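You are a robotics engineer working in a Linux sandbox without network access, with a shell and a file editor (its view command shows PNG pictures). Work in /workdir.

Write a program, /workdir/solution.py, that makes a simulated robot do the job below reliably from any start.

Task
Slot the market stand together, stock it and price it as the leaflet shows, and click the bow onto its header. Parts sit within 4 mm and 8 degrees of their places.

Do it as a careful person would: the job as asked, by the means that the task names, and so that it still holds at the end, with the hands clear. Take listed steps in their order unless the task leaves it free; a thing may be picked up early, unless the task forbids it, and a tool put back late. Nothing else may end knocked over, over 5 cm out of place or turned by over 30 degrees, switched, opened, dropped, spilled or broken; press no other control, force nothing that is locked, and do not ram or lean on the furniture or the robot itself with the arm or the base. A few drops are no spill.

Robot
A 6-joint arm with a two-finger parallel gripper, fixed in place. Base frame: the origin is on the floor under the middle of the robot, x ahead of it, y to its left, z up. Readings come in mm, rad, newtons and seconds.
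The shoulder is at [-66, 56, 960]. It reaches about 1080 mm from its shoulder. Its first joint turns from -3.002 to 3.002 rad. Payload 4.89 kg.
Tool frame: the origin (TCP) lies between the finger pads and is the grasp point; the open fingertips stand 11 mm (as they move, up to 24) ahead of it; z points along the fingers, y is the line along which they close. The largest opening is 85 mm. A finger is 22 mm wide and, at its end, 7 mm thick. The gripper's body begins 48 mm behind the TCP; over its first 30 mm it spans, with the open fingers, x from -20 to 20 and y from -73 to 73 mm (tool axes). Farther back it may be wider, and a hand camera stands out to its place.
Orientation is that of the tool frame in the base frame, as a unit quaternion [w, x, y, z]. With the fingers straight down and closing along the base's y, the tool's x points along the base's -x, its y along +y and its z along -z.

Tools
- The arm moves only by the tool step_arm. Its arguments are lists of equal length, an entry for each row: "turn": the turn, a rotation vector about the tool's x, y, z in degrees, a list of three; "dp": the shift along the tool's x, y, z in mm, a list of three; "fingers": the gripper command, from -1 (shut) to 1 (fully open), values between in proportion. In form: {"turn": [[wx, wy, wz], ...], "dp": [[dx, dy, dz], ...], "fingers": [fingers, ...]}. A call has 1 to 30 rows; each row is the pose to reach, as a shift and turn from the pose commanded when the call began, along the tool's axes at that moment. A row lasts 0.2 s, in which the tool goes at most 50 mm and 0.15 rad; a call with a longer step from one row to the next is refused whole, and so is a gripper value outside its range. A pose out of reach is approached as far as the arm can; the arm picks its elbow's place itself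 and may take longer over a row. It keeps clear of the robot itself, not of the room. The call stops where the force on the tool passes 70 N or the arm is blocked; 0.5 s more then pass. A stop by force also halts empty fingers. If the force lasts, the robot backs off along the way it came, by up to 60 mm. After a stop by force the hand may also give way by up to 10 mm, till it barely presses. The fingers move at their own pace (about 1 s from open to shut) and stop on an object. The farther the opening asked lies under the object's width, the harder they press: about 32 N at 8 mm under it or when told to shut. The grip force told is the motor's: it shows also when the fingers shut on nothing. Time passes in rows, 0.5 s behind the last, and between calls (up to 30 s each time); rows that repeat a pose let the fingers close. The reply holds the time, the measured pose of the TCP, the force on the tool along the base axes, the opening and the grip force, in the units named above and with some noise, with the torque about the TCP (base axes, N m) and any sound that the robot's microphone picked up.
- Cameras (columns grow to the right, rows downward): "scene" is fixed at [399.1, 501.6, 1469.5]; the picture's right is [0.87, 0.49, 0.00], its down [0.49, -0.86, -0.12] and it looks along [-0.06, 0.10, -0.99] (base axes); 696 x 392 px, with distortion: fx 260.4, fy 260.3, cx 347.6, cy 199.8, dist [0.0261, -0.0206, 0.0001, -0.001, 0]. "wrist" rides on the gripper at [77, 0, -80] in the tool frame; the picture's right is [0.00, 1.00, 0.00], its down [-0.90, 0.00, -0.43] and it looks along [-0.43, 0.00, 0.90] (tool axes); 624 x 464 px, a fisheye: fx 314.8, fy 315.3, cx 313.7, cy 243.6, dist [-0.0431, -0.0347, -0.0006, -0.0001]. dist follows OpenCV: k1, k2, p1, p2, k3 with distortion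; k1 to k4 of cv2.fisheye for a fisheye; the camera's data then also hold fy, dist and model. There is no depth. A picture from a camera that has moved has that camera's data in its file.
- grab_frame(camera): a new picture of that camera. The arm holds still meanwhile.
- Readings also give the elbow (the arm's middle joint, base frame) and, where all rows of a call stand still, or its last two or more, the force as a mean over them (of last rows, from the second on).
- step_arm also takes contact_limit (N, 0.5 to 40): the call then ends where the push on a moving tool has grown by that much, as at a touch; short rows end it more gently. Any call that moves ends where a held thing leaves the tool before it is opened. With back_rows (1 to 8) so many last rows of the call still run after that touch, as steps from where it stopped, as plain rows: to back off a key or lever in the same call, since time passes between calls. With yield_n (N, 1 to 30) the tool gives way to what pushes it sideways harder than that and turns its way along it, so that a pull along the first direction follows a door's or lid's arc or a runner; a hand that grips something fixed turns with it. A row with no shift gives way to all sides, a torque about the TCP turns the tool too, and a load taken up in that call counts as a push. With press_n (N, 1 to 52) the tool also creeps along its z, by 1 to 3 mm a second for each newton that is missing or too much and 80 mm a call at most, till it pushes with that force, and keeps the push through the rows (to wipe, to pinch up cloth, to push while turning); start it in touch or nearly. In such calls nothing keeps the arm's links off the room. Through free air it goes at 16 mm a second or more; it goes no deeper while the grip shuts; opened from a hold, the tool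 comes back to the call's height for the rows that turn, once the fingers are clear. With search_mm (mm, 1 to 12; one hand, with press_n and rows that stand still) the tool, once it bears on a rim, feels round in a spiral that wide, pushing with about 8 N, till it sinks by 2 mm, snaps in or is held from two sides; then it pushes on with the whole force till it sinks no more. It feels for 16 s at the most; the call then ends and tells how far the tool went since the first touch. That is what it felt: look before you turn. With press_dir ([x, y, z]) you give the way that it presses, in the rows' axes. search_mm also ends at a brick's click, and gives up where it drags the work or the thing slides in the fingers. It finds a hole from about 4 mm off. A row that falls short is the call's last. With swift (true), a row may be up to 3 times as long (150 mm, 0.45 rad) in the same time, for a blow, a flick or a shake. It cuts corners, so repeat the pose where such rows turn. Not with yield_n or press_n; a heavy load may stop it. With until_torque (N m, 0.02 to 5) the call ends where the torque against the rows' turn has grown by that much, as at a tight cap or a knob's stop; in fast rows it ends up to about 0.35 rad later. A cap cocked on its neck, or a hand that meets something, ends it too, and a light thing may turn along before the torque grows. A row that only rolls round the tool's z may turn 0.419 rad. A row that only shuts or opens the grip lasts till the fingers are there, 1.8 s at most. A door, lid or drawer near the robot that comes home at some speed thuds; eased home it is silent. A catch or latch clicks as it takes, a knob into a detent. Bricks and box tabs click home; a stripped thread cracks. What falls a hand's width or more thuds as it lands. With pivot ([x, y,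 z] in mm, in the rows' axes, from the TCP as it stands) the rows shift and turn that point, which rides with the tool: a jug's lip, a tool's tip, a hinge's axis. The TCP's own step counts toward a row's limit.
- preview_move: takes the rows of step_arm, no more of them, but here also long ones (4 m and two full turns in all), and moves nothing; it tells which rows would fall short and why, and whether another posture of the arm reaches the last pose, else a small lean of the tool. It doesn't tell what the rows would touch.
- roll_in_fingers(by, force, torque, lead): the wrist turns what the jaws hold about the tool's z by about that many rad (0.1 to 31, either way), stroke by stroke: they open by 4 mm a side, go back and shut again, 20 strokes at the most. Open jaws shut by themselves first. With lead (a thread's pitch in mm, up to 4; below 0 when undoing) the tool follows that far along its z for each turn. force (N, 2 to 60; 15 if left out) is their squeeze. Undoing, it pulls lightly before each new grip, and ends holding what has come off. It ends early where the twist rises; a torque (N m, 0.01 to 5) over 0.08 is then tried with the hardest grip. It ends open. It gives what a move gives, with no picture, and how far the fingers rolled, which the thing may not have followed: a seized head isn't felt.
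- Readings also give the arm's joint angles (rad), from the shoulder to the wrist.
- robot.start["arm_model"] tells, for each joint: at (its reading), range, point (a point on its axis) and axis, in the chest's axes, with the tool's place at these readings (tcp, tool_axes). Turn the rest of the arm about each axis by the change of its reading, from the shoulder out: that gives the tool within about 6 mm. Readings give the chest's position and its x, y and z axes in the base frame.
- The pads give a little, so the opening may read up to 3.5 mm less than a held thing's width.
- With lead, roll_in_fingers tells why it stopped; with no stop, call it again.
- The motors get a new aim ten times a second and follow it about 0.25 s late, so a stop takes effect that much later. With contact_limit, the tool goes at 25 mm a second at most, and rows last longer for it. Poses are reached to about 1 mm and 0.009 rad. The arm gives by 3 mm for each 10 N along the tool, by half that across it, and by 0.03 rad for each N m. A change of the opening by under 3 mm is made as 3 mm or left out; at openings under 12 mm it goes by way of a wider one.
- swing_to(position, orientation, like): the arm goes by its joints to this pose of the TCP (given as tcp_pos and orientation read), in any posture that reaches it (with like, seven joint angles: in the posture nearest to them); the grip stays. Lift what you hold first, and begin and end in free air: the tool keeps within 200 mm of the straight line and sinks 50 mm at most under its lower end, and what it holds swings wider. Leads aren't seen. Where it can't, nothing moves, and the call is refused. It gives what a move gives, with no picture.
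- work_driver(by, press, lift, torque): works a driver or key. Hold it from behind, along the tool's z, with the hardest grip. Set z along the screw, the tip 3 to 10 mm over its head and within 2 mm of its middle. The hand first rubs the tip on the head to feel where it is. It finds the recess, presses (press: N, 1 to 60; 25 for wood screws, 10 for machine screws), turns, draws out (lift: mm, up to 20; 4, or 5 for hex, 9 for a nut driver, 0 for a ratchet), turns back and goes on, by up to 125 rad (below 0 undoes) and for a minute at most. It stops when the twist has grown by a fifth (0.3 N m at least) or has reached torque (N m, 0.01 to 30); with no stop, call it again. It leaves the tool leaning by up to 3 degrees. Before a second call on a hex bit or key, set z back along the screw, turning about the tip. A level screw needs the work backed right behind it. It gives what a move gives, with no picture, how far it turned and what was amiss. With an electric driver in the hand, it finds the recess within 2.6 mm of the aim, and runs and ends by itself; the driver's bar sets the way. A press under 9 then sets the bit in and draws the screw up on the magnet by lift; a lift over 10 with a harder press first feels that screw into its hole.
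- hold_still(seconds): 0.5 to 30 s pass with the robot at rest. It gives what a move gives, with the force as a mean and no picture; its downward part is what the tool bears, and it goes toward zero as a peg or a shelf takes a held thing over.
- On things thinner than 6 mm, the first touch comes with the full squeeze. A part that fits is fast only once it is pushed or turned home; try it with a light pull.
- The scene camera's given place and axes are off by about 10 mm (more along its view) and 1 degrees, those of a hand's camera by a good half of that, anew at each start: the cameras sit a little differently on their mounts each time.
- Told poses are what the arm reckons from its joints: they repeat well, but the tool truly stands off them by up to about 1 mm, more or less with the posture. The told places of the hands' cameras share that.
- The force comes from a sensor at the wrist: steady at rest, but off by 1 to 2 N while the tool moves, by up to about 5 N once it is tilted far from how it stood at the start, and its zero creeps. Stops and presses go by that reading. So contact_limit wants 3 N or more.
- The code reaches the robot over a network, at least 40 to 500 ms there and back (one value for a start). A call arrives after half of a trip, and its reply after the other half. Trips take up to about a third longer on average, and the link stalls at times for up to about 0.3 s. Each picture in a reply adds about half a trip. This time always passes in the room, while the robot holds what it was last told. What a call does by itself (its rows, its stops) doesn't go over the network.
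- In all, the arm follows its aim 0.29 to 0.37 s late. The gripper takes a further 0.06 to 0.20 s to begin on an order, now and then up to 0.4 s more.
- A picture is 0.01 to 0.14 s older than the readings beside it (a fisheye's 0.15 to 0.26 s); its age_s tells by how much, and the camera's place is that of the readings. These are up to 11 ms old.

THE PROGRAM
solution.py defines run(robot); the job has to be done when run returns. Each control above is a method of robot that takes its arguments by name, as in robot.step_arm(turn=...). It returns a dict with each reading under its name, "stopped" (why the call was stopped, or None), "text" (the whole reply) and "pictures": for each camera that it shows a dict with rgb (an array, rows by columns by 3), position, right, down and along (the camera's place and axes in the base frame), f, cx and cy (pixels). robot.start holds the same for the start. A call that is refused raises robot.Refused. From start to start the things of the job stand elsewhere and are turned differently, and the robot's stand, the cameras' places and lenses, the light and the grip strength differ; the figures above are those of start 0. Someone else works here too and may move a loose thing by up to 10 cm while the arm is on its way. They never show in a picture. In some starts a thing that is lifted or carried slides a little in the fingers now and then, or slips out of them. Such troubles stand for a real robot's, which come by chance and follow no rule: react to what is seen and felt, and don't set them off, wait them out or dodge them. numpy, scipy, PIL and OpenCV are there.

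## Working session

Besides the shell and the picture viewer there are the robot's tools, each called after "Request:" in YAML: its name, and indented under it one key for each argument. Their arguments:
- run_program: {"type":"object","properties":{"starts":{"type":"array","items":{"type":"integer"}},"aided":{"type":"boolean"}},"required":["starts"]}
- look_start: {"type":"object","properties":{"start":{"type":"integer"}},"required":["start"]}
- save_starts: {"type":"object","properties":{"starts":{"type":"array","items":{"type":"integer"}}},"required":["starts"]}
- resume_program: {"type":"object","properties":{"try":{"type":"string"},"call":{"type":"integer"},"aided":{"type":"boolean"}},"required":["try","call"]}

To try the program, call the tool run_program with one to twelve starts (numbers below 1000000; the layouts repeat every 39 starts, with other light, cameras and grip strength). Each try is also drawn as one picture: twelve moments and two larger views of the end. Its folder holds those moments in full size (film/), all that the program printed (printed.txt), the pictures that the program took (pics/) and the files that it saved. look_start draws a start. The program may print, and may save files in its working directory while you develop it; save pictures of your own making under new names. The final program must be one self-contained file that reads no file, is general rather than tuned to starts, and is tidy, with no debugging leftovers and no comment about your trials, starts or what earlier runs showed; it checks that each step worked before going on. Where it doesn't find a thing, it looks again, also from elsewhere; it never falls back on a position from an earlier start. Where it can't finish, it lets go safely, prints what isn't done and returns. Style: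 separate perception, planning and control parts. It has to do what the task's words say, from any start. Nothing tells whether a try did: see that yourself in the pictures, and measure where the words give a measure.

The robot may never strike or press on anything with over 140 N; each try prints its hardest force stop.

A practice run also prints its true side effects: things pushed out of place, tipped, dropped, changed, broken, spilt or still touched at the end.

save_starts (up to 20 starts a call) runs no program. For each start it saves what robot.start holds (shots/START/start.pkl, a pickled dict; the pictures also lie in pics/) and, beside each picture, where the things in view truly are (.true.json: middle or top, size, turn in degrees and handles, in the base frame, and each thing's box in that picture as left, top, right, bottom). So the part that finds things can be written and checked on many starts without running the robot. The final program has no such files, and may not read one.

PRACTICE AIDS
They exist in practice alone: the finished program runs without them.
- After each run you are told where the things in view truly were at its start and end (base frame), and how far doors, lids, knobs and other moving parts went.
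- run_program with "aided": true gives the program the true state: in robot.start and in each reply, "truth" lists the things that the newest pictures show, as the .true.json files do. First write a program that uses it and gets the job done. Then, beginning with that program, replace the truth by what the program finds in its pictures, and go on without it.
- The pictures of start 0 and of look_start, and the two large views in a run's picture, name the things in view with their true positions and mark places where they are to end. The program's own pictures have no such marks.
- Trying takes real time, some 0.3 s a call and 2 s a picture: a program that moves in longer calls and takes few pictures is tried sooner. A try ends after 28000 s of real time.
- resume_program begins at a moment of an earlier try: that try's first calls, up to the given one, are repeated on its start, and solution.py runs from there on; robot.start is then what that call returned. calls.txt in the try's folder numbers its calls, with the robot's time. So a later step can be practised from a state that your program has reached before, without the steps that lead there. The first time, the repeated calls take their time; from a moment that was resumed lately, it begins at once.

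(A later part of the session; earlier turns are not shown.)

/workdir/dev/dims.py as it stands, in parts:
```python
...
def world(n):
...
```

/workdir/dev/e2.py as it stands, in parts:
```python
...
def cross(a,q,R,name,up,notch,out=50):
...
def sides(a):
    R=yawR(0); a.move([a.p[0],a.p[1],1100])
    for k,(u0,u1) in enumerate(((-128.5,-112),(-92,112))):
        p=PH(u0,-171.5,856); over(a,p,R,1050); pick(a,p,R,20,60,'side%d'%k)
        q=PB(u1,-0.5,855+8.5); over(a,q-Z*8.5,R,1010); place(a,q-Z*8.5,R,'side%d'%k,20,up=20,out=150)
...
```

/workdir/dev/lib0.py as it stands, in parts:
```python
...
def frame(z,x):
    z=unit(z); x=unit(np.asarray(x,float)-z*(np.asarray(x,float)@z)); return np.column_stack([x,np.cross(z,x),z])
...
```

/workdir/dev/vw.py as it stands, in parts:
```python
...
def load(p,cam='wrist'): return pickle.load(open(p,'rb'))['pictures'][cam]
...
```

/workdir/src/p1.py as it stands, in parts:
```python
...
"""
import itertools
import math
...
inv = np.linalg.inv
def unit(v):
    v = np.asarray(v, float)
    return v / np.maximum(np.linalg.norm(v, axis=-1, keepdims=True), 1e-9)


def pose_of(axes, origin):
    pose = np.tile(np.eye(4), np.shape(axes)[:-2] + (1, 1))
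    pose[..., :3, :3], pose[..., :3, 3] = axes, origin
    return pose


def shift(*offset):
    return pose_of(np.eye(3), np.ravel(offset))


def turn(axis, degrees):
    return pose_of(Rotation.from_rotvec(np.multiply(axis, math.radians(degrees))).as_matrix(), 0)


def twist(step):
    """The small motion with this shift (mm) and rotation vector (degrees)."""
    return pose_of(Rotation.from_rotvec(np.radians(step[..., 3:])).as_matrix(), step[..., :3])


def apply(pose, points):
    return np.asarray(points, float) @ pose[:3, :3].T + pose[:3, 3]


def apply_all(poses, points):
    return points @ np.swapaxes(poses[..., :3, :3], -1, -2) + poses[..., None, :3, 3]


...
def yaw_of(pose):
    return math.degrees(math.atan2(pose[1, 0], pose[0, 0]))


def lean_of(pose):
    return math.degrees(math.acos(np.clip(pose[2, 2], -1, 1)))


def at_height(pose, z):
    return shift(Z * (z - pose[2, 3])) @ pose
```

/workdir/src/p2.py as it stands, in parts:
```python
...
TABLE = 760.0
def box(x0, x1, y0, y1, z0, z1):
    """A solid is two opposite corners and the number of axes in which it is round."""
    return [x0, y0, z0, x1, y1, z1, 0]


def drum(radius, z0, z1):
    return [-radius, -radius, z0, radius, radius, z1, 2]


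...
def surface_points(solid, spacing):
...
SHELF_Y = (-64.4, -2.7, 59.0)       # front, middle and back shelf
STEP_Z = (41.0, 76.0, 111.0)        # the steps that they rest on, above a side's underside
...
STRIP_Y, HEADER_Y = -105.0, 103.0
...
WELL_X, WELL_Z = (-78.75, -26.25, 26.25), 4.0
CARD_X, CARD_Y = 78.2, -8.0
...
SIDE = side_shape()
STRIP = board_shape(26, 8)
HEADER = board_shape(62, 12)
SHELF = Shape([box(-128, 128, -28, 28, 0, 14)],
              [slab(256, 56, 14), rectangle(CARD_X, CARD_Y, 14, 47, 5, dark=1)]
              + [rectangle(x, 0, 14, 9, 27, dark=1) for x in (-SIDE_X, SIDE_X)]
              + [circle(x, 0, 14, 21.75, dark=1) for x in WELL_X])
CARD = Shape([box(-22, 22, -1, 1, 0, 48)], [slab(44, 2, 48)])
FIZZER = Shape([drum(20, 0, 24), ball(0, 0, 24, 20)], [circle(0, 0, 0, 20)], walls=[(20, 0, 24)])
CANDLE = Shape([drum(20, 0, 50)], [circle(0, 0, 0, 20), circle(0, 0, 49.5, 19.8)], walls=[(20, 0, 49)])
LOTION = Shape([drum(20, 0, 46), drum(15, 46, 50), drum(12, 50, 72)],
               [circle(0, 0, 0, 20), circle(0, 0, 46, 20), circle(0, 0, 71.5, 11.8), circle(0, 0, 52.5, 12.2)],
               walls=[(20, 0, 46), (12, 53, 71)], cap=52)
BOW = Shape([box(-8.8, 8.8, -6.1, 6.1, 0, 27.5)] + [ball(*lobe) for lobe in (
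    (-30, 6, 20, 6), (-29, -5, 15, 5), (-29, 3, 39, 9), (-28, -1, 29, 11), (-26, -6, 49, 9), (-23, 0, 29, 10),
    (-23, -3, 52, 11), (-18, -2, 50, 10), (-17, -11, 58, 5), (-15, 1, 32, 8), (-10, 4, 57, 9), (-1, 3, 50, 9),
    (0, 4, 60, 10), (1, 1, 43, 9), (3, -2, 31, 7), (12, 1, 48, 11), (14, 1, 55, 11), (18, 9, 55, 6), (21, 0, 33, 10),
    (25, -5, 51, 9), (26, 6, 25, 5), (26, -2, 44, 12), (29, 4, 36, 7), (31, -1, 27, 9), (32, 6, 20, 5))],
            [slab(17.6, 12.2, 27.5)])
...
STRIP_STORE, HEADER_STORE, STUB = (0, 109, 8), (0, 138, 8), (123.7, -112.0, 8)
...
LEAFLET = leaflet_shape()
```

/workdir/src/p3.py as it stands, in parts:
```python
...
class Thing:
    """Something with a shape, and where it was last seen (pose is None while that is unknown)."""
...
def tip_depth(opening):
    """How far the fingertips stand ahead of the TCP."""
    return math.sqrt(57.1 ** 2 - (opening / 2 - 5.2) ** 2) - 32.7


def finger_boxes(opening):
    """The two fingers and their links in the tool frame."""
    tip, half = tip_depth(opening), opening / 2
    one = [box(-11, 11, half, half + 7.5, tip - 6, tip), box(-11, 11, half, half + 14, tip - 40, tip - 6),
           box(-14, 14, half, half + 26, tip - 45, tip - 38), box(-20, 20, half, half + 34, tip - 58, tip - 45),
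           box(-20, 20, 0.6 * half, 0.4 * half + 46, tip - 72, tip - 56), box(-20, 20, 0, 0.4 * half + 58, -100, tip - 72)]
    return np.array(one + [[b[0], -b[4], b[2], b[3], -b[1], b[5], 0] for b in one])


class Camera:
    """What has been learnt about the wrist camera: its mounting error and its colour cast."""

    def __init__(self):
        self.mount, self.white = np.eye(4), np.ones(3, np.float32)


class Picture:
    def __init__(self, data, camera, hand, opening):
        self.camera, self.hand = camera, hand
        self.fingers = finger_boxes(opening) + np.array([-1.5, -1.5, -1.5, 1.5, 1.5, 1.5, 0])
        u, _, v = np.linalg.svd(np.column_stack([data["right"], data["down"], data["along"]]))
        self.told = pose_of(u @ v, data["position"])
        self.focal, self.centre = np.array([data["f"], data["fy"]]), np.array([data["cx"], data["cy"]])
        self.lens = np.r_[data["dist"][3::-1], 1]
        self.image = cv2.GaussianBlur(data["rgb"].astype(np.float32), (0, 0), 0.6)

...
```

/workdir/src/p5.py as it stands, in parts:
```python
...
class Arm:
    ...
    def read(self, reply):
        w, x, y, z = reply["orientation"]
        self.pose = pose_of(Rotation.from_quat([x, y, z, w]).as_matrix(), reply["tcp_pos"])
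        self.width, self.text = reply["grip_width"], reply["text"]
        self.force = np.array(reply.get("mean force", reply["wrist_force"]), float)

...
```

View /workdir/view/m.png

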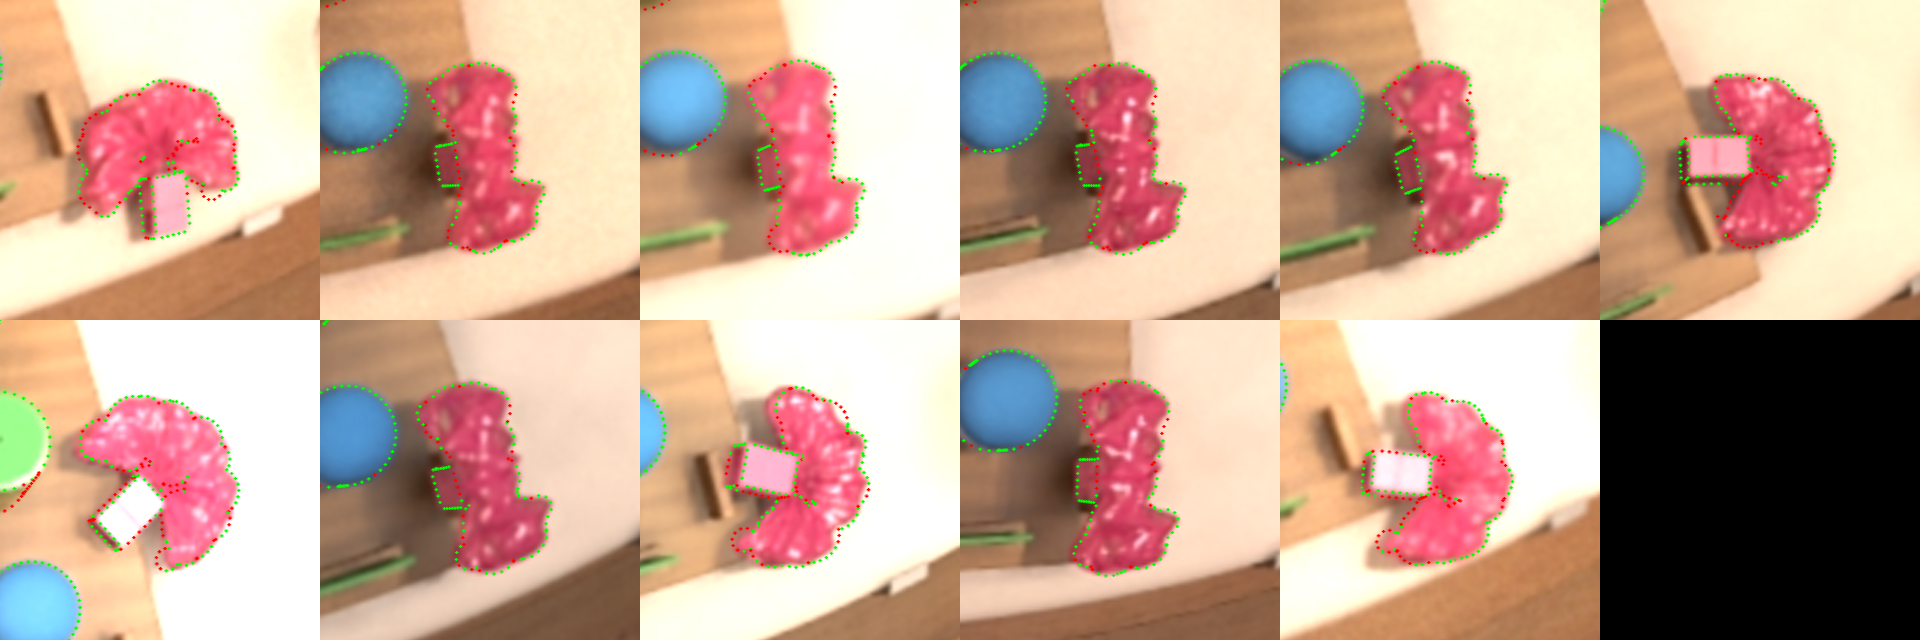

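```bash
cd /workdir && cat > src/p4.py <<'E'
# ======================================================================================
# Planning
# ======================================================================================

SHOULDER = np.array([60.0, 0.0, 960.0])     # where the arm's first two axes meet
UPPER_ARM, FOREARM, WRIST_OFFSET, WRIST_LINK, HAND, LINK_RADIUS = 425.0, 392.0, 134.0, 100.0, 242.1, 52
CAMERA_IN_TOOL = pose_of(np.column_stack([Y, unit([-0.903, 0, -0.43]), unit([-0.43, 0, 0.903])]), (77, 0, -80))
HAND_BODY = np.array([box(-20, 20, -38, 38, -80, -48), drum(38, -160, -78), box(-57, 0, -20, 20, -120, -80),
                      box(0, 100, -22, 22, -112, -76)])
FINGERS_DOWN = pose_of(np.column_stack([-Y, -X, -Z]), 0)


def dot(a, b):
    return (a * b).sum(-1, keepdims=True)


def posture(poses):
    """For tool poses: the reach to spare (below zero if there is none), and points along the arm's links."""
    along, wrist = poses[..., :3, 2], poses[..., :3, 3] - HAND * poses[..., :3, 2] - SHOULDER
    bearing = np.arctan2(wrist[..., 1:2], wrist[..., :1]) - np.arcsin(
        np.minimum(WRIST_OFFSET / np.linalg.norm(wrist[..., :2], axis=-1, keepdims=True), 1))
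    out = np.cos(bearing) * X + np.sin(bearing) * Y
    left = np.cross(Z, out)
    link = unit(np.cross(along, left))
    knuckle = wrist - WRIST_LINK * link
    end = knuckle - WRIST_OFFSET * left
    span = np.linalg.norm(end, axis=-1, keepdims=True)
    rise = np.arccos(np.clip((UPPER_ARM ** 2 + span ** 2 - FOREARM ** 2) / (2 * UPPER_ARM * span), -1, 1))
    elbow = UPPER_ARM * (unit(end) * np.cos(rise) + np.cross(unit(end), left) * np.sin(rise))
    roll = np.arctan2(dot(np.cross(-link, poses[..., :3, 0]), along), dot(-link, poses[..., :3, 0]))
    spare = np.minimum(UPPER_ARM + FOREARM - span, 2 * (165 - np.degrees(np.abs(roll))))
    spare = np.minimum(spare, np.minimum(span - 300, 400 * (0.9 - np.abs(dot(along, left)))))
    joints = [wrist + 80 * along, wrist - 20 * along, wrist, knuckle, end - 10 * left, elbow]
    points = [a + share * (b - a) for a, b in zip(joints, joints[1:]) for share in (0, 0.17, 0.33, 0.5, 0.67, 0.83)]
    return spare[..., 0], np.stack(points, -2) + SHOULDER


@functools.lru_cache(None)
def hand_points(opening, width):
    """Points on the hand at this opening, with the fingertips as far out as they come on this width."""
    fingers = finger_boxes(opening)
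    fingers[[0, 6], 5] = tip_depth(width)
    return np.vstack([surface_points(solid, 6 if solid[2] > -30 else 14) for solid in np.vstack([fingers, HAND_BODY])])


class Terrain:
    """How high things stand over the table, on a grid of millimetres round the stand's base.

    Nothing is known of the table beyond the kit, so the ground is taken to rise there.
    """

    def __init__(self, base, tray, things):
        self.into = shift(900, 500, 0) @ inv(at_height(base.pose, 0))
        heights = np.full((1100, 1800), TABLE, np.float32)
        _, self.front, _ = apply(self.into @ base.pose, base.shape.low)
        right, back, _ = apply(self.into @ tray.pose, tray.shape.skin).max(0).astype(int)
        heights[:, right + 105:] = heights[back + 60:] = TABLE + 140
        heights[:, right + 175:] = heights[back + 160:] = TABLE + 330
        hulls = [apply(self.into @ t.pose, hull) for t in things if t.pose is not None for hull in t.shape.hulls]
        kit = np.full_like(heights, TABLE)
        for hull in sorted(hulls, key=lambda points: points[:, 2].max()):
            cv2.fillConvexPoly(kit, cv2.convexHull((16 * hull[:, :2]).astype(np.int32)), hull[:, 2].max(), shift=4)
        self.grown = {0: np.maximum(heights, kit)}

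    def height(self, points, margin=0):
        if margin not in self.grown:
            self.grown[margin] = cv2.dilate(self.grown[0], np.ones((2 * margin + 1,) * 2))
        cells = (points @ self.into[:2, :3].T + self.into[:2, 3] + 0.5).astype(int)
        return self.grown[margin][cells[..., 1].clip(0, 1099), cells[..., 0].clip(0, 1799)]

    def lift(self, poses, points, margin):
        """How far each pose must rise for its points to pass over everything, margin mm to all sides."""
        points = apply_all(poses, points)
        return (self.height(points, margin) + margin - points[..., 2]).max(-1)

    def arm_lift(self, poses):
        links = posture(poses)[1]
        return (self.height(links, LINK_RADIUS) + LINK_RADIUS - links[..., 2]).max(-1)

    def fall(self, points):
        """How far a thing would fall from these points; near the table's front edge it may reach the floor."""
        inward = points @ self.into[1, :3] + self.into[1, 3] - self.front
        return points[..., 2] - self.height(points) + 300 * np.clip((40 - inward) / 80, 0, 1)


def raised(poses, height):
    poses = np.array(poses)
    poses[..., 2, 3] += height
    return poses


def facing(spot):
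    """An upright frame at this spot whose y points away from the robot."""
    return shift(spot) @ turn(Z, math.degrees(math.atan2(spot[1], spot[0])) - 90)


def viewpoint(spot, span, heading, slant, terrain=None):
    """A free tool pose from which the wrist camera sees the spot, clear of the fingers, or None.

    The camera keeps as near as it can to this distance and this slant from the robot's side; heading rolls it.
    """
    changes = sorted(itertools.product(range(0, 50, 5), (1, 0.85, 1.2, 0.7, 1.5)),
                     key=lambda change: change[0] + 60 * abs(change[1] - 1))
    for more, scale in changes:
        pose = (facing(spot) @ turn(X, slant + more) @ turn(Z, heading + 180) @ shift(0, 0, scale * span)
                @ turn(X, 170) @ inv(CAMERA_IN_TOOL))
        if posture(pose)[0] > 15 and (terrain is None or (
                terrain.arm_lift(pose) < -10 and terrain.lift(pose, hand_points(85, 0), 15) < 0)):
            return pose
    return None


def attitude(pose):
    """The tool's swing from pointing down, and its roll from having the camera towards the robot."""
    local = inv(facing(pose[:3, 3])) @ pose
    swing = unit(np.cross(-Z, local[:3, 2])) * (180 - lean_of(local))
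    return np.r_[swing[:2], yaw_of(inv(turn(swing, 1) @ FINGERS_DOWN) @ local)]


def attitude_poses(spots, attitudes):
    bearings = np.degrees(np.arctan2(spots[:, 1], spots[:, 0])) - 90
    none = np.zeros((len(spots), 3))
    return (twist(np.c_[spots, np.outer(bearings, Z)]) @ twist(np.c_[none, attitudes * (1, 1, 0)])
            @ FINGERS_DOWN @ twist(np.c_[none, attitudes * Z]))


def route(start, goal, terrain, opening, load=None):
    """Tool poses from start to goal, or None. A load (points in the tool frame) is kept low over the table."""
    points = hand_points(int(opening), 0)
    points, margin = (points, 14) if load is None else (np.vstack([points, load]), 8)
    ends, turns = np.array([start[:3, 3], goal[:3, 3]]), np.array([attitude(start), attitude(goal)])
    outward, floor = unit(ends.mean(0) * (1, 1, 0)), ends[:, 2].min()
    timings = [(0, 1), (0, 0), (1, 1)] if np.abs(turns[1] - turns[0]).max() > 25 else []
    best, least = None, math.inf
    for share, out in itertools.product((0.5, 0, 1), (0, -50, 50, -110, -220)):
        for before, after in [(share, share)] + timings:
            via = ends[0] + share * (ends[1] - ends[0]) + out * outward
            marks = np.c_[[ends[0], via, via, ends[1]], turns[0] + np.outer((0, before, after, 1), turns[1] - turns[0])]
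            steps = [np.linspace(a, b, 2 + int(np.linalg.norm((b - a) * (1, 1, 0, 2.5, 2.5, 2.5)) / 12))[1:]
                     for a, b in zip(marks, marks[1:]) if np.abs(a - b).max() > 1e-6]
            path = np.vstack([marks[:1]] + steps + [marks[-1:]])
            if 12 * len(path) > least:
                continue
            poses = raised(attitude_poses(path[:, :3], path[:, 3:]), floor - path[:, 2])
            lift = np.maximum(terrain.lift(poses, points, margin), 0)
            lift += np.maximum(1.3 * terrain.arm_lift(raised(poses, lift)), 0)
            lift[[0, -1]] = np.maximum(lift[[0, -1]], ends[:, 2] - floor)
            apart = np.abs(np.subtract.outer(*[np.arange(len(lift))] * 2))
            lift = (lift - (apart - 2).clip(0) * (6 if load is None else 15)).max(1)
            lift = np.minimum(np.maximum.accumulate(lift), np.maximum.accumulate(lift[::-1])[::-1])
            poses = np.concatenate([[start], raised(poses, lift), [goal]])
            cost = 12 + np.abs(np.diff(poses[:, 2, 3]))
            if load is not None:
                middles = apply_all(poses[1:], load.mean(0, keepdims=True))[:, 0]
                cost *= 1 + terrain.fall(middles).clip(0) / 30
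            if cost.sum() < least and posture(poses[1:-1])[0].min() > min(3, posture(poses[[0, -1]])[0].min() - 2):
                best, least = poses[1:], cost.sum()
    return best


Pinch = collections.namedtuple("Pinch", "axis width bites")     # bites: pad spots on the part, each with a cost
Handling = collections.namedtuple("Handling", "pinches leans play entry push")
Plan = collections.namedtuple("Plan", "cost grip lean opening width goal")


def round_pinches(heights):
    return [Pinch(apply(turn(Z, yaw), X), 40, [((0, 0, z), cost) for z, cost in heights]) for yaw in range(0, 180, 10)]


def plate_pinch(width, heights, places):
    return [Pinch(Y, width, [((x, 0, z), cost + off) for z, cost in heights for x, off in places])]


# For each shape: how the fingers can take it; how far it can lean to suit the hand (degrees); how far it
# strays from where it was seen or put; how high above its place it must come; how hard it is pushed home (N).
HANDLING = {
    SIDE: Handling([Pinch(X, 6, [((0, -2.7, 73), 0), ((0, -2.7, 79), 1), ((0, -12, 68), 0.5)])],
                   0, (2, 3, 0, 0, 1.5, 1), 11, 18),
    STRIP: Handling(plate_pinch(6, [(18, 0), (21, 0.5), (24, 1.2)], [(0, 0), (-12, 0.3), (12, 0.3), (-30, 1), (30, 1)]),
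                    12, (3, 2, 0, 4, 0, 1), 19, 15),
    HEADER: Handling(plate_pinch(6, [(45, 0), (52, 1)], [(x, (x / 45) ** 2) for x in range(-60, 61, 20)]),
                     15, (3, 2, 0, 4, 0, 1), 37, 15),
    SHELF: Handling(plate_pinch(56, [(10, 0), (13, 1.5)], [(x, (x / 35) ** 2) for x in range(-60, 61, 20)]),
                    9, (3, 3, 0, 0, 0, 1.5), 12, 15),
    CARD: Handling(plate_pinch(2, [(42, 0)], [(0, 0), (-8, 0.5), (8, 0.5)]), 0, (2, 2, 0, 4, 0, 2), 10, 6),
    FIZZER: Handling(round_pinches([(22, 0), (26, 1)]), 0, (3, 3, 0, 0, 0, 0), 10, 6),
    CANDLE: Handling(round_pinches([(33, 0), (25, 0.5), (39, 0.7)]), 0, (3, 3, 0, 0, 0, 0), 10, 6),
    LOTION: Handling(round_pinches([(36, 0), (28, 0.5), (41, 0.7)]), 0, (3, 3, 0, 0, 0, 0), 10, 6),
    BOW: Handling([Pinch(X, 78, [((0, 0, 32), 0)])], 0, (3, 3, 2, 4, 4, 4), 12, 20)}


@functools.lru_cache(None)
def grips(shape):
    """All tool poses in a shape's frame that pinch it with the hand's body clear of it; their widths and costs."""
    found = []
    for axis, width, bites in HANDLING[shape].pinches:
        down = -Z if abs(axis[2]) < 0.5 else Y
        for (bite, cost), sign, (depth, shallow) in itertools.product(bites, (1, -1), ((9, 0), (4, 1.5))):
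            for tilt in range(-180, 180, 15 if shape.walls else 5):
                grip = (shift(bite) @ turn(axis, tilt) @ shift(down * (depth - tip_depth(width)))
                        @ pose_of(np.column_stack([np.cross(sign * axis, down), sign * axis, down]), 0))
                skin = apply(inv(grip), shape.skin[::3])[:, None]
                if not ((skin > HAND_BODY[:, :3] - 5) & (skin < HAND_BODY[:, 3:6] + 5)).all(2).any():
                    found.append((grip, width, cost + shallow))
    return [np.array(column) for column in zip(*found)]


def crowding(terrain, poses, opening, width):
    """A cost for how close the hand comes to other things."""
    points = hand_points(int(round(opening)), width)
    touch = terrain.lift(poses, points, 1)
    return ((touch > 0) * (12 + touch) + 1.5 * (terrain.lift(poses, points[points[:, 2] < 5], 3) > 0)
            + 0.7 * (terrain.lift(poses, points[points[:, 2] < 5], 6) > 0))


def release_opening(width):
    return min(max(width + 8, 14), 85)


def plan_move(part, pose, goals, terrain):
    """The best way to take a part from a pose and put it at one of the goals (pose, cost), or None."""
    handling, (poses, widths, costs) = HANDLING[part.shape], grips(part.shape)
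    leans = np.arange(-handling.leans, handling.leans + 1, 3) if lean_of(pose) < 20 else np.zeros(1)
    picks = np.array([pose @ turn(X, lean) for lean in leans])[:, None] @ poses
    puts = np.array([goal for goal, _ in goals])[:, None] @ poses

    def awkward(tools):
        tilt = np.degrees(np.arccos(np.clip(-tools[..., 2, 2], -1, 1)))
        away = dot(tools[..., :3, 0], unit(tools[..., :3, 3] * (1, 1, 0)))[..., 0]
        return (tilt / 45) ** 2 + 6 * tools[..., 2, 1] ** 2 + 0.3 * (1 + away) ** 2 + 1000 * (tilt > 100)

    guess = ((awkward(picks) + costs + np.abs(leans)[:, None] / 4)[:, None]
             + awkward(puts) + np.array([cost for _, cost in goals])[:, None])
    best, order = None, np.argsort(guess, axis=None)[:6000]
    for some in np.array_split(order, 1 + len(order) // 150):
        lean, goal, grip = np.unravel_index(some, guess.shape)
        pick, put, cost = picks[lean, grip], puts[goal, grip], guess[lean, goal, grip]
        if cost[0] > (best.cost if best else 60):
            break
        spare = np.min([posture(tools)[0] for tools in (pick, raised(pick, 45), put, raised(put, handling.entry + 10))], 0)
        cost = cost + np.clip((20 - spare) / 8, 0, None)
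        for k in np.flatnonzero((spare > 4) & (terrain.arm_lift(pick) < 0) & (terrain.arm_lift(put) < 0)):
            width = widths[grip[k]]
            if cost[k] > (best.cost if best else 60):
                continue
            cost[k] += crowding(terrain, put[k], release_opening(width), width)
            sway = abs(math.sin(math.radians(leans[lean[k]]))) * part.shape.high[2] * 0.8
            for slack, tight in ((7, 0), (4.5, 0.5), (3, 1.2), (1.5, 3)):
                opening = min(max(width + 2 * (slack + sway), 12), 85)
                total = cost[k] + tight + crowding(terrain, pick[k], opening, width)
                if total < (best.cost if best else 60):
                    best = Plan(total, poses[grip[k]], leans[lean[k]], opening, width, goals[goal[k]][0])
    return best


E
sed -i 's/^import itertools/import collections\nimport functools\nimport itertools/' src/p1.py
cat > dev/t9.py <<'E'
exec(open('dev/dims.py').read().split("\nif __name__")[0])
def tl(T): a=attitude(T); return '(%d,%d,%d)'%tuple(a)
for n in map(int,sys.argv[1:]):
    W=world(n); B=W['base'].pose; v=round((B[:3,3]@V+133-33)/50)*50+33
    W['leaf']=Thing('leaflet',LEAFLET,None,shift(U*(B[:3,3]@U-215)+V*v+TABLE*Z)@turn(Z,-45)); A=list(W.values())
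    S=B@shift(0,0,7); sh=sorted([k for k in W if 'shelf' in k],key=lambda k:W[k].pose[:3,3]@V)
    J=[('side0',S@shift(-112,0,0)),('side1',S@shift(112,0,0)),('strip',S@shift(0,STRIP_Y,14))]+[(k,S@shift(0,y,z)) for k,y,z in zip(sh,SHELF_Y,STEP_Z)]
    for y,z,r,cs in zip(SHELF_Y,STEP_Z,(-76,-10,56),('pink blue yellow','green orange purple','blue pink green')): J+=[(c+str(r),S@shift(x,y,z+4)) for x,c in zip(WELL_X,cs.split())]
    J+=[('card'+c,S@shift(CARD_X,y+CARD_Y,z+4)) for c,y,z in zip('yellow green blue'.split(),SHELF_Y,STEP_Z)]+[('header',S@shift(0,103,194.5))]
    W['bow']=Thing('bow',BOW,'pink',W['tray'].pose@shift(STUB)@shift(0,0,8.3)@turn(Z,90)); A.append(W['bow']); J.append(('bow',S@shift(0,103,246)))
    print('layout',n)
    for k,G in J:
        t=W[k]; t0=time.time(); T=Terrain(W['base'],W['tray'],[a for a in A if a is not t]); p=plan_move(t,t.pose,[(G,0)]+([(G@turn(Z,180),0)] if k=='bow' else []),T); t1=time.time()
        if p is None: print('  ',k,'NONE')
        else:
            pk=t.pose@turn(X,p.lean)@p.grip; pt=p.goal@p.grip; r=route(raised(pk,15),raised(pt,HANDLING[t.shape].entry+6),T,p.width,apply(inv(p.grip),t.shape.skin))
            if os.environ.get('ALL') or p.cost>5 or r is None: print('  ',k,'c%.1f'%p.cost,apply(p.grip,[0,0,tip_depth(p.width)]).round(),'lean',p.lean,'o%d'%p.opening,tl(pk),tl(pt),'route',None if r is None else (len(r),round(r[:,2,3].max()-r[-1,2,3])),'%.1f %.1f'%(t1-t0,time.time()-t1))
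        t.pose=G
E
ALL=1 python dev/t9.py 16
```

```text
layout 16
   side0 c0.0 [ 0. -3. 64.] lean 0 o20 (0,0,0) (0,0,21) route (28, 4) 0.2 0.1
   side1 c0.0 [ 0. -3. 64.] lean 0 o20 (0,0,-2) (0,0,5) route (12, 4) 0.0 0.0
   strip c23.7 [ 0.  0. 20.] lean 0 o20 (0,-4,-97) (-1,-4,-73) route (42, 57) 4.7 0.0
   shelf0 c0.2 [0. 0. 1.] lean 0 o70 (0,0,-55) (0,0,-74) route (28, 29) 0.5 0.0
   shelf1 c0.2 [0. 0. 1.] lean 0 o70 (0,0,-58) (0,0,-76) route (32, 25) 0.0 0.0
   shelf2 c3.3 [-2.  0.  1.] lean 6 o67 (12,10,-61) (3,14,-77) route (36, 110) 0.1 0.0
   pink-76 c1.2 [ 0.  0. 13.] lean 0 o49 (0,0,-11) (0,0,21) route (38, 37) 0.4 0.2
   blue-76 c34.2 [ 0.  0. 22.] lean 0 o54 (0,0,-56) (0,0,-22) route (39, 37) 0.7 0.2
   yellow-76 c5.7 [-1.  2. 23.] lean 0 o54 (20,21,-46) (26,13,-27) route (24, 37) 0.8 0.0
   green-10 c1.0 [-1.  2. 24.] lean 0 o54 (10,10,-44) (14,2,-10) route (45, 12) 0.6 0.2
   orange-10 c3.2 [-1.  1. 29.] lean 0 o54 (10,10,-46) (13,6,-24) route (31, 13) 0.7 0.0
   purple-10 c2.5 [-1.  1. 29.] lean 0 o54 (9,11,-50) (13,7,-28) route (31, 13) 0.5 0.0
   blue56 c0.1 [ 0.  0. 27.] lean 0 o54 (0,0,-55) (0,0,-31) route (38, 7) 0.5 0.0
   pink56 c0.2 [ 0.  0. 27.] lean 0 o54 (0,0,-69) (0,0,-45) route (39, 7) 0.0 0.0
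   green56 c0.2 [ 0.  0. 27.] lean 0 o54 (0,0,46) (0,0,71) route (40, 2) 0.0 0.0
   cardyellow c0.6 [ 0.  0. 33.] lean 0 o16 (0,0,78) (0,0,99) route (29, 2) 0.1 0.0
   cardgreen c0.5 [ 0.  0. 33.] lean 0 o16 (0,0,73) (0,0,98) route (31, 2) 0.0 0.0
   cardblue c0.6 [ 0.  0. 33.] lean 0 o16 (0,0,-96) (0,0,-82) route (26, 5) 0.0 0.0
   header c0.8 [-2.  0. 36.] lean 0 o20 (-1,9,-97) (2,9,-77) route (30, 2) 0.5 0.1
   bow c0.2 [ 0. -1. 23.] lean 0 o85 (1,-4,69) (4,-1,12) route (47, 0) 0.1 0.3
```

```bash
cd /workdir && wc -l src/*.py && cat > dev/t10.py <<'E'
exec(open('dev/dims.py').read().split("\nif __name__")[0])
W=world(16); B=W['base'].pose; S=B@shift(0,0,7); A=list(W.values())
def why(name,t,pose,op,w):
    T=Terrain(W['base'],W['tray'],[a for a in A if a is not t]); P=hand_points(op,w); q=apply(pose,P); d=T.height(q,1)+1-q[:,2]
    k=np.argsort(-d)[:400:60]; print(name,(d>0).sum(),[(P[i].round().astype(int).tolist(),round(d[i])) for i in k if d[i]>-1])
def tool(frame,yaw,p): return frame@shift(p)@turn(Z,yaw)@FINGERS_DOWN
W['side0'].pose=S@shift(-112,0,0); W['side1'].pose=S@shift(112,0,0)
t=W['strip']; why('strip pick',t,shift(apply(t.pose,[-9,0,38.5]))@pose_of(t.pose[:3,:3],0)@turn(X,7)@turn(Z,-90)@FINGERS_DOWN,14,6)
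t.pose=S@shift(0,STRIP_Y,14); why('strip put',t,tool(t.pose,-90,(-9,0,38)),16,6)
for k in range(3): W['shelf%d'%k].pose=S@shift(0,SHELF_Y[k],STEP_Z[k])
W['pink-76'].pose=S@shift(WELL_X[0],SHELF_Y[0],45); t=W['blue-76']; why('blue pick',t,tool(t.pose,50,(0,0,14+tip_depth(40))),52,40)
t.pose=S@shift(WELL_X[1],SHELF_Y[0],45); why('blue put',t,tool(t.pose,50,(0,0,14+tip_depth(40))),46,40)
print(finger_boxes(46)[:6].round(1))
E
python dev/t10.py; python - <<'E'
import pickle,cv2,numpy as np
ims=[pickle.load(open('/workdir/runs/016_start16/%s.pkl'%k,'rb'))['pictures']['wrist']['rgb'][::-1,::-1,::-1] for k in ('good01_above','strip_held' if 0 else 'header_pre')]
cv2.imwrite('/workdir/view/m.png',np.hstack([cv2.resize((255*(i/255.)**.55).astype('u1')[:300,100:524],None,fx=2.2,fy=2.2) for i in ims]))
E
```

```text
   86 src/p1.py
  207 src/p2.py
  349 src/p3.py
  255 src/p4.py
   59 src/p5.py
  956 total
strip pick 41 [([20, -49, -32], 9)]
strip put 0 []
blue pick 0 []
blue put 5 [([-11, -37, 16], 25)]
[[ -11.    23.    15.6   11.    30.5   21.6    0. ]
 [ -11.    23.   -18.4   11.    37.    15.6    0. ]
 [ -14.    23.   -23.4   14.    49.   -16.4    0. ]
 [ -20.    23.   -36.4   20.    57.   -23.4    0. ]
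 [ -20.    13.8  -50.4   20.    55.2  -34.4    0. ]
 [ -20.     0.  -100.    20.    67.2  -50.4    0. ]]
```

View /workdir/view/m.png

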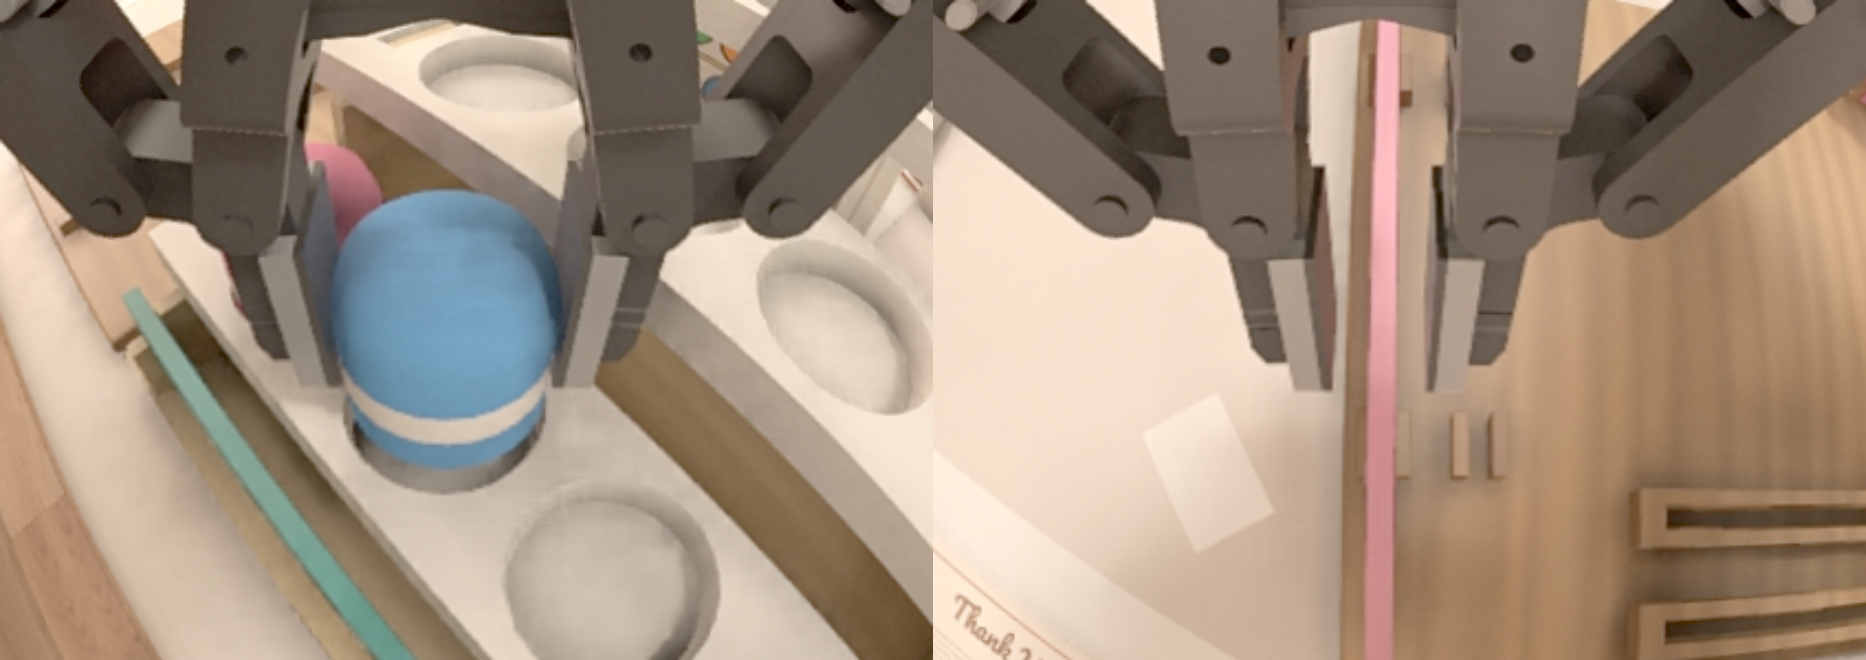

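```bash
cd /workdir && python - <<'E'
s=open('src/p3.py').read()
a=s.index('def finger_boxes'); b=s.index('class Camera')
s=s[:a]+'''def finger_boxes(opening):
    """The two fingers in the tool frame: pad, rib, and the chains of boxes that stand for their links."""
    tip, half = tip_depth(opening), opening / 2
    one = [box(-11, 11, half, half + 7.5, tip - 38, tip), box(-7, 7, half, half + 14, tip - 40, tip - 6)]
    for wide, start, end in ((19.5, (half + 7.5, tip - 44.5), (12.7, -77)),
                             (14, (half + 7.5, tip - 44.5), (half + 25.5, tip - 51)),
                             (14, (half + 25.5, tip - 51), (56 + 0.25 * min(half, 28), -64 - 0.55 * half))):
        one += [box(-wide, wide, y - 6.5, y + 6.5, z - 6.5, z + 6.5)
                for y, z in np.linspace(start, end, 2 + int(math.dist(start, end) / 10))]
    return np.array([[b[0], *sorted((side * b[1], side * b[4]))[:1], b[2], b[3], max(side * b[1], side * b[4]), b[5], 0]
                     for b in one for side in (1, -1)])


'''.replace("*sorted((side * b[1], side * b[4]))[:1]","min(side * b[1], side * b[4])")+s[b:]
s=s.replace("self.fingers = finger_boxes(opening) + np.array([-1.5, -1.5, -1.5, 1.5, 1.5, 1.5, 0])","self.fingers = np.vstack([finger_boxes(opening), box(-20, 20, -40, 40, -90, -48)]) + box(-2, 2, -2, 2, -2, 2)")
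open('src/p3.py','w').write(s)
s=open('src/p4.py').read()
s=s.replace("fingers[[0, 6], 5] = tip_depth(width)\n    return np.vstack([surface_points(solid, 6 if solid[2] > -30 else 14) for solid in np.vstack([fingers, HAND_BODY])])",
"fingers[:2, 5] = tip_depth(width)\n    return np.vstack([surface_points(solid, 6 if k < 4 else 14) for k, solid in enumerate([*fingers, *HAND_BODY])])")
s=s.replace("points = hand_points(int(opening), 0)\n    points, margin = (points, 14) if load is None else (np.vstack([points, load]), 8)","points = hand_points(int(opening), int(opening))\n    points, margin = (points, 12) if load is None else (np.vstack([points, load]), 5)")
s=s.replace("lift = np.maximum(terrain.lift(poses, points, margin), 0)","lift = np.maximum(terrain.lift(poses, points, margin) + 3, 0)")
s=s.replace("return min(max(width + 8, 14), 85)","return min(max(width + 7, 14), 85)")
open('src/p4.py','w').write(s)
E
ALL=1 python dev/t9.py 16 | cut -c1-110; python dev/t9.py 0 1 3 8 9 15 19 20 22 25 27 28 30 31 33 38 | cut -c1-110
```

```text
layout 16
   side0 c0.0 [ 0. -3. 64.] lean 0 o20 (0,0,0) (0,0,21) route (28, 4) 0.2 0.1
   side1 c0.0 [ 0. -3. 64.] lean 0 o20 (0,0,-2) (0,0,5) route (12, 4) 0.0 0.0
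   strip c6.5 [-12.   0.  20.] lean 3 o22 (2,0,-96) (0,0,-72) route (42, 57) 4.9 0.1
   shelf0 c0.2 [0. 0. 1.] lean 0 o70 (0,0,-55) (0,0,-74) route (28, 25) 0.6 0.1
   shelf1 c0.2 [0. 0. 1.] lean 0 o70 (0,0,-58) (0,0,-76) route (30, 25) 0.0 0.1
   shelf2 c3.2 [-2.  0.  1.] lean 6 o72 (10,5,-61) (2,9,-77) route (34, 3) 0.1 0.1
   pink-76 c0.5 [ 0.  0. 13.] lean 0 o49 (0,0,-41) (0,0,-8) route (39, 37) 0.4 0.2
   blue-76 c3.0 [ 0.  0. 13.] lean 0 o54 (0,0,-56) (0,0,-22) route (40, 24) 0.4 0.2
   yellow-76 c0.8 [ 0.  0. 13.] lean 0 o54 (0,0,33) (0,0,53) route (24, 24) 0.1 0.0
   green-10 c0.3 [-1.  2. 24.] lean 0 o54 (10,10,-44) (14,2,-10) route (48, 2) 0.5 0.2
   orange-10 c0.8 [ 0.  0. 24.] lean 0 o54 (0,0,34) (0,0,55) route (31, 12) 0.1 0.0
   purple-10 c1.0 [-1.  2. 24.] lean 0 o54 (9,11,-50) (13,7,-28) route (31, 15) 0.2 0.0
   blue56 c0.0 [ 0.  0. 27.] lean 0 o54 (0,0,-45) (0,0,-21) route (38, 7) 0.5 0.0
   pink56 c0.1 [ 0.  0. 27.] lean 0 o54 (0,0,-59) (0,0,-35) route (39, 7) 0.0 0.0
   green56 c0.1 [ 0.  0. 27.] lean 0 o54 (0,0,36) (0,0,61) route (40, 2) 0.0 0.0
   cardyellow c0.6 [ 0.  0. 33.] lean 0 o16 (0,0,78) (0,0,99) route (29, 2) 0.1 0.0
   cardgreen c0.5 [ 0.  0. 33.] lean 0 o16 (0,0,73) (0,0,98) route (31, 2) 0.0 0.0
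   cardblue c0.6 [ 0.  0. 33.] lean 0 o16 (0,0,-96) (0,0,-82) route (24, 2) 0.0 0.0
   header c1.5 [-2.  0. 36.] lean 0 o20 (-1,9,-97) (2,9,-77) route (30, 2) 0.6 0.1
   bow c0.2 [ 0. -1. 23.] lean 0 o85 (1,-4,69) (4,-1,12) route (47, 0) 0.1 0.4
layout 0
   strip c6.6 [-12.   0.  20.] lean 3 o22 (2,0,77) (0,0,101) route (41, 57) 2.4 0.1
   header c7.5 [-4.  0. 37.] lean 15 o45 (6,32,72) (3,29,97) route (30, 2) 0.6 0.2
layout 1
   strip c6.5 [-12.   0.  20.] lean 3 o22 (2,0,-97) (0,0,-70) route (43, 57) 4.7 0.2
layout 3
   strip c6.4 [-12.   0.  20.] lean 3 o22 (2,0,73) (0,0,91) route (40, 57) 4.8 0.0
layout 8
   strip c6.6 [-12.   0.  20.] lean 3 o22 (2,0,-99) (0,0,-80) route (42, 57) 2.3 0.0
   header c6.9 [-25.   0.  38.] lean 12 o40 (4,36,77) (4,34,97) route (52, 2) 0.1 0.1
layout 9
   strip c6.4 [-12.   0.  20.] lean 3 o22 (2,0,-93) (0,0,-62) route (44, 57) 4.7 0.2
   shelf0 c5.6 [0. 0. 9.] lean 9 o73 (6,-5,-48) (0,0,-64) route (29, 25) 2.6 0.0
layout 15
   strip c6.6 [-12.   0.  20.] lean 3 o22 (2,0,-99) (0,0,-77) route (42, 57) 2.4 0.1
   header NONE
layout 19
   strip c6.5 [-12.   0.  20.] lean 3 o22 (2,0,-97) (0,0,-76) route (43, 57) 2.4 0.1
   header c5.3 [-4.  0. 37.] lean 9 o35 (4,26,79) (4,24,99) route (31, 2) 0.1 0.0
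layout 20
   strip c6.5 [-12.   0.  20.] lean 3 o22 (2,0,74) (0,0,98) route (41, 56) 2.6 0.0
   header NONE
layout 22
   strip c6.4 [-12.   0.  20.] lean 3 o22 (2,0,-94) (0,0,-65) route (44, 57) 4.9 0.2
layout 25
   strip c6.4 [-12.   0.  20.] lean 3 o22 (2,0,-90) (0,0,-63) route (44, 57) 4.7 0.2
layout 27
   strip c6.6 [-12.   0.  20.] lean 3 o22 (2,0,-98) (0,0,-78) route (42, 57) 2.9 0.1
   header NONE
layout 28
   strip c6.5 [-12.   0.  20.] lean 3 o22 (2,0,-94) (0,0,-73) route (42, 57) 4.9 0.0
layout 30
   strip c6.5 [-12.   0.  20.] lean 3 o22 (2,0,-92) (0,0,-75) route (43, 57) 2.7 0.1
   header NONE
layout 31
   strip c9.7 [-12.   0.  15.] lean 9 o18 (8,1,-99) (0,0,-78) route (41, 56) 0.4 0.1
   shelf2 c5.3 [17.  0.  2.] lean 9 o73 (16,14,-67) (2,19,-83) route (36, 3) 0.1 0.1
   header NONE
layout 33
   strip c6.5 [-12.   0.  20.] lean 3 o22 (2,0,-99) (0,0,-73) route (43, 57) 2.4 0.2
   header c6.6 [-25.   0.  38.] lean 12 o40 (4,36,76) (7,34,102) route (30, 2) 0.1 0.2
layout 38
   strip c6.6 [-12.   0.  20.] lean 3 o22 (2,0,79) (0,0,98) route (42, 57) 2.3 0.0
   header NONE
```

```bash
cd /workdir && python - <<'E'
s=open('src/p4.py').read()
s=s.replace('''def release_opening(width):''','''def leaning(lean):
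    """How a board stands once the fingers have leant it over in its rack."""
    return shift(0, 0, 12) @ turn(X, lean) @ shift(0, 0, -12)


def release_opening(width):''')
s=s.replace("pose @ turn(X, lean) for lean in leans","pose @ leaning(lean) for lean in leans")
s=s.replace("* part.shape.high[2] * 0.8","* max(part.shape.high[2] - 12, 10)")
s=s.replace("[(18, 0), (21, 0.5), (24, 1.2)]","[(20, 0), (23, 0.7)]").replace("((9, 0), (4, 1.5))","((9, 0), (4, 2))")
open('src/p4.py','w').write(s)
s=open('dev/t9.py').read()
s=s.replace("t.pose@turn(X,p.lean)@p.grip","t.pose@leaning(p.lean)@p.grip")
s=s.replace("        t.pose=G\n","""        if k=='header' and (p is None or p.cost>3):
            o=''
            for d in (15,30,45):
                for a in A:
                    if a.name in('base','side','shelf','lotion','candle','fizzer','card'): a.pose=shift(-15*V)@a.pose
                T=Terrain(W['base'],W['tray'],[a for a in A if a is not t]); q=plan_move(t,t.pose,[(shift(-d*V)@G,0)],T); o+=' %d:'%d+(' none' if q is None else 'c%.1f l%d x%d %s'%(q.cost,q.lean,apply(q.grip,[0,0,15])[0],tl(q.goal@q.grip)))
            print('     ',o)
        t.pose=G
""").replace("p.cost>5","p.cost>(5 if k!='strip' or n==16 else 8)")
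open('dev/t9.py','w').write(s)
E
python dev/t9.py 16 0 8 15 20 23 27 30 31 38 13 14 18| cut -c1-120
```

```text
layout 16
   strip c7.3 [-12.   0.  19.] lean 6 o22 (5,0,-96) (0,0,-72) route (42, 56) 4.3 0.0
layout 0
   header c7.5 [-4.  0. 37.] lean 15 o45 (6,32,72) (3,29,97) route (30, 2) 0.1 0.2
       15:c5.6 l12 x0 (2,19,97) 30:c4.2 l9 x0 (0,4,98) 45:c3.3 l9 x0 (0,0,98)
layout 8
   header c7.0 [-25.   0.  38.] lean 12 o40 (4,36,77) (4,34,97) route (50, 2) 0.1 0.1
       15:c5.0 l9 x0 (1,14,96) 30:c3.7 l9 x0 (1,9,96) 45:c3.0 l9 x0 (0,0,97)
layout 15
   header NONE
       15:c6.8 l12 x0 (4,29,98) 30:c4.9 l9 x0 (3,19,98) 45:c3.9 l6 x0 (0,4,99)
layout 20
   header NONE
       15:c6.9 l12 x-19 (3,29,96) 30:c4.7 l9 x0 (1,14,95) 45:c3.1 l3 x0 (0,-4,95)
layout 23
   shelf2 c6.3 [17.  0.  2.] lean 9 o68 (16,13,-63) (1,19,-85) route (38, 3) 0.1 0.0
   header c7.1 [-25.   0.  38.] lean 12 o40 (4,36,76) (3,34,96) route (50, 2) 0.1 0.1
       15:c4.9 l9 x0 (1,19,95) 30:c3.6 l6 x0 (0,0,95) 45:c2.8 l6 x0 (-1,-9,96)
layout 27
   header NONE
       15:c5.8 l9 x0 (4,29,98) 30:c4.3 l6 x0 (2,14,98) 45:c3.3 l6 x0 (1,9,98)
layout 30
   header NONE
       15:c5.7 l9 x0 (6,34,-79) 30:c4.4 l6 x0 (3,19,-79) 45:c3.6 l9 x0 (3,19,-78)
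layout 31
   strip c8.6 [ 1.  0. 19.] lean 12 o17 (13,-7,-99) (-1,-9,-79) route (41, 77) 0.5 0.0
   shelf2 c5.5 [17.  0.  2.] lean 9 o73 (16,14,-67) (2,19,-83) route (38, 3) 0.1 0.1
   header NONE
       15: none 30: none 45: none
layout 38
   header NONE
       15:c6.9 l12 x-19 (3,29,96) 30:c4.9 l9 x0 (1,14,95) 45:c3.7 l9 x0 (0,4,96)
layout 13
layout 14
layout 18
```

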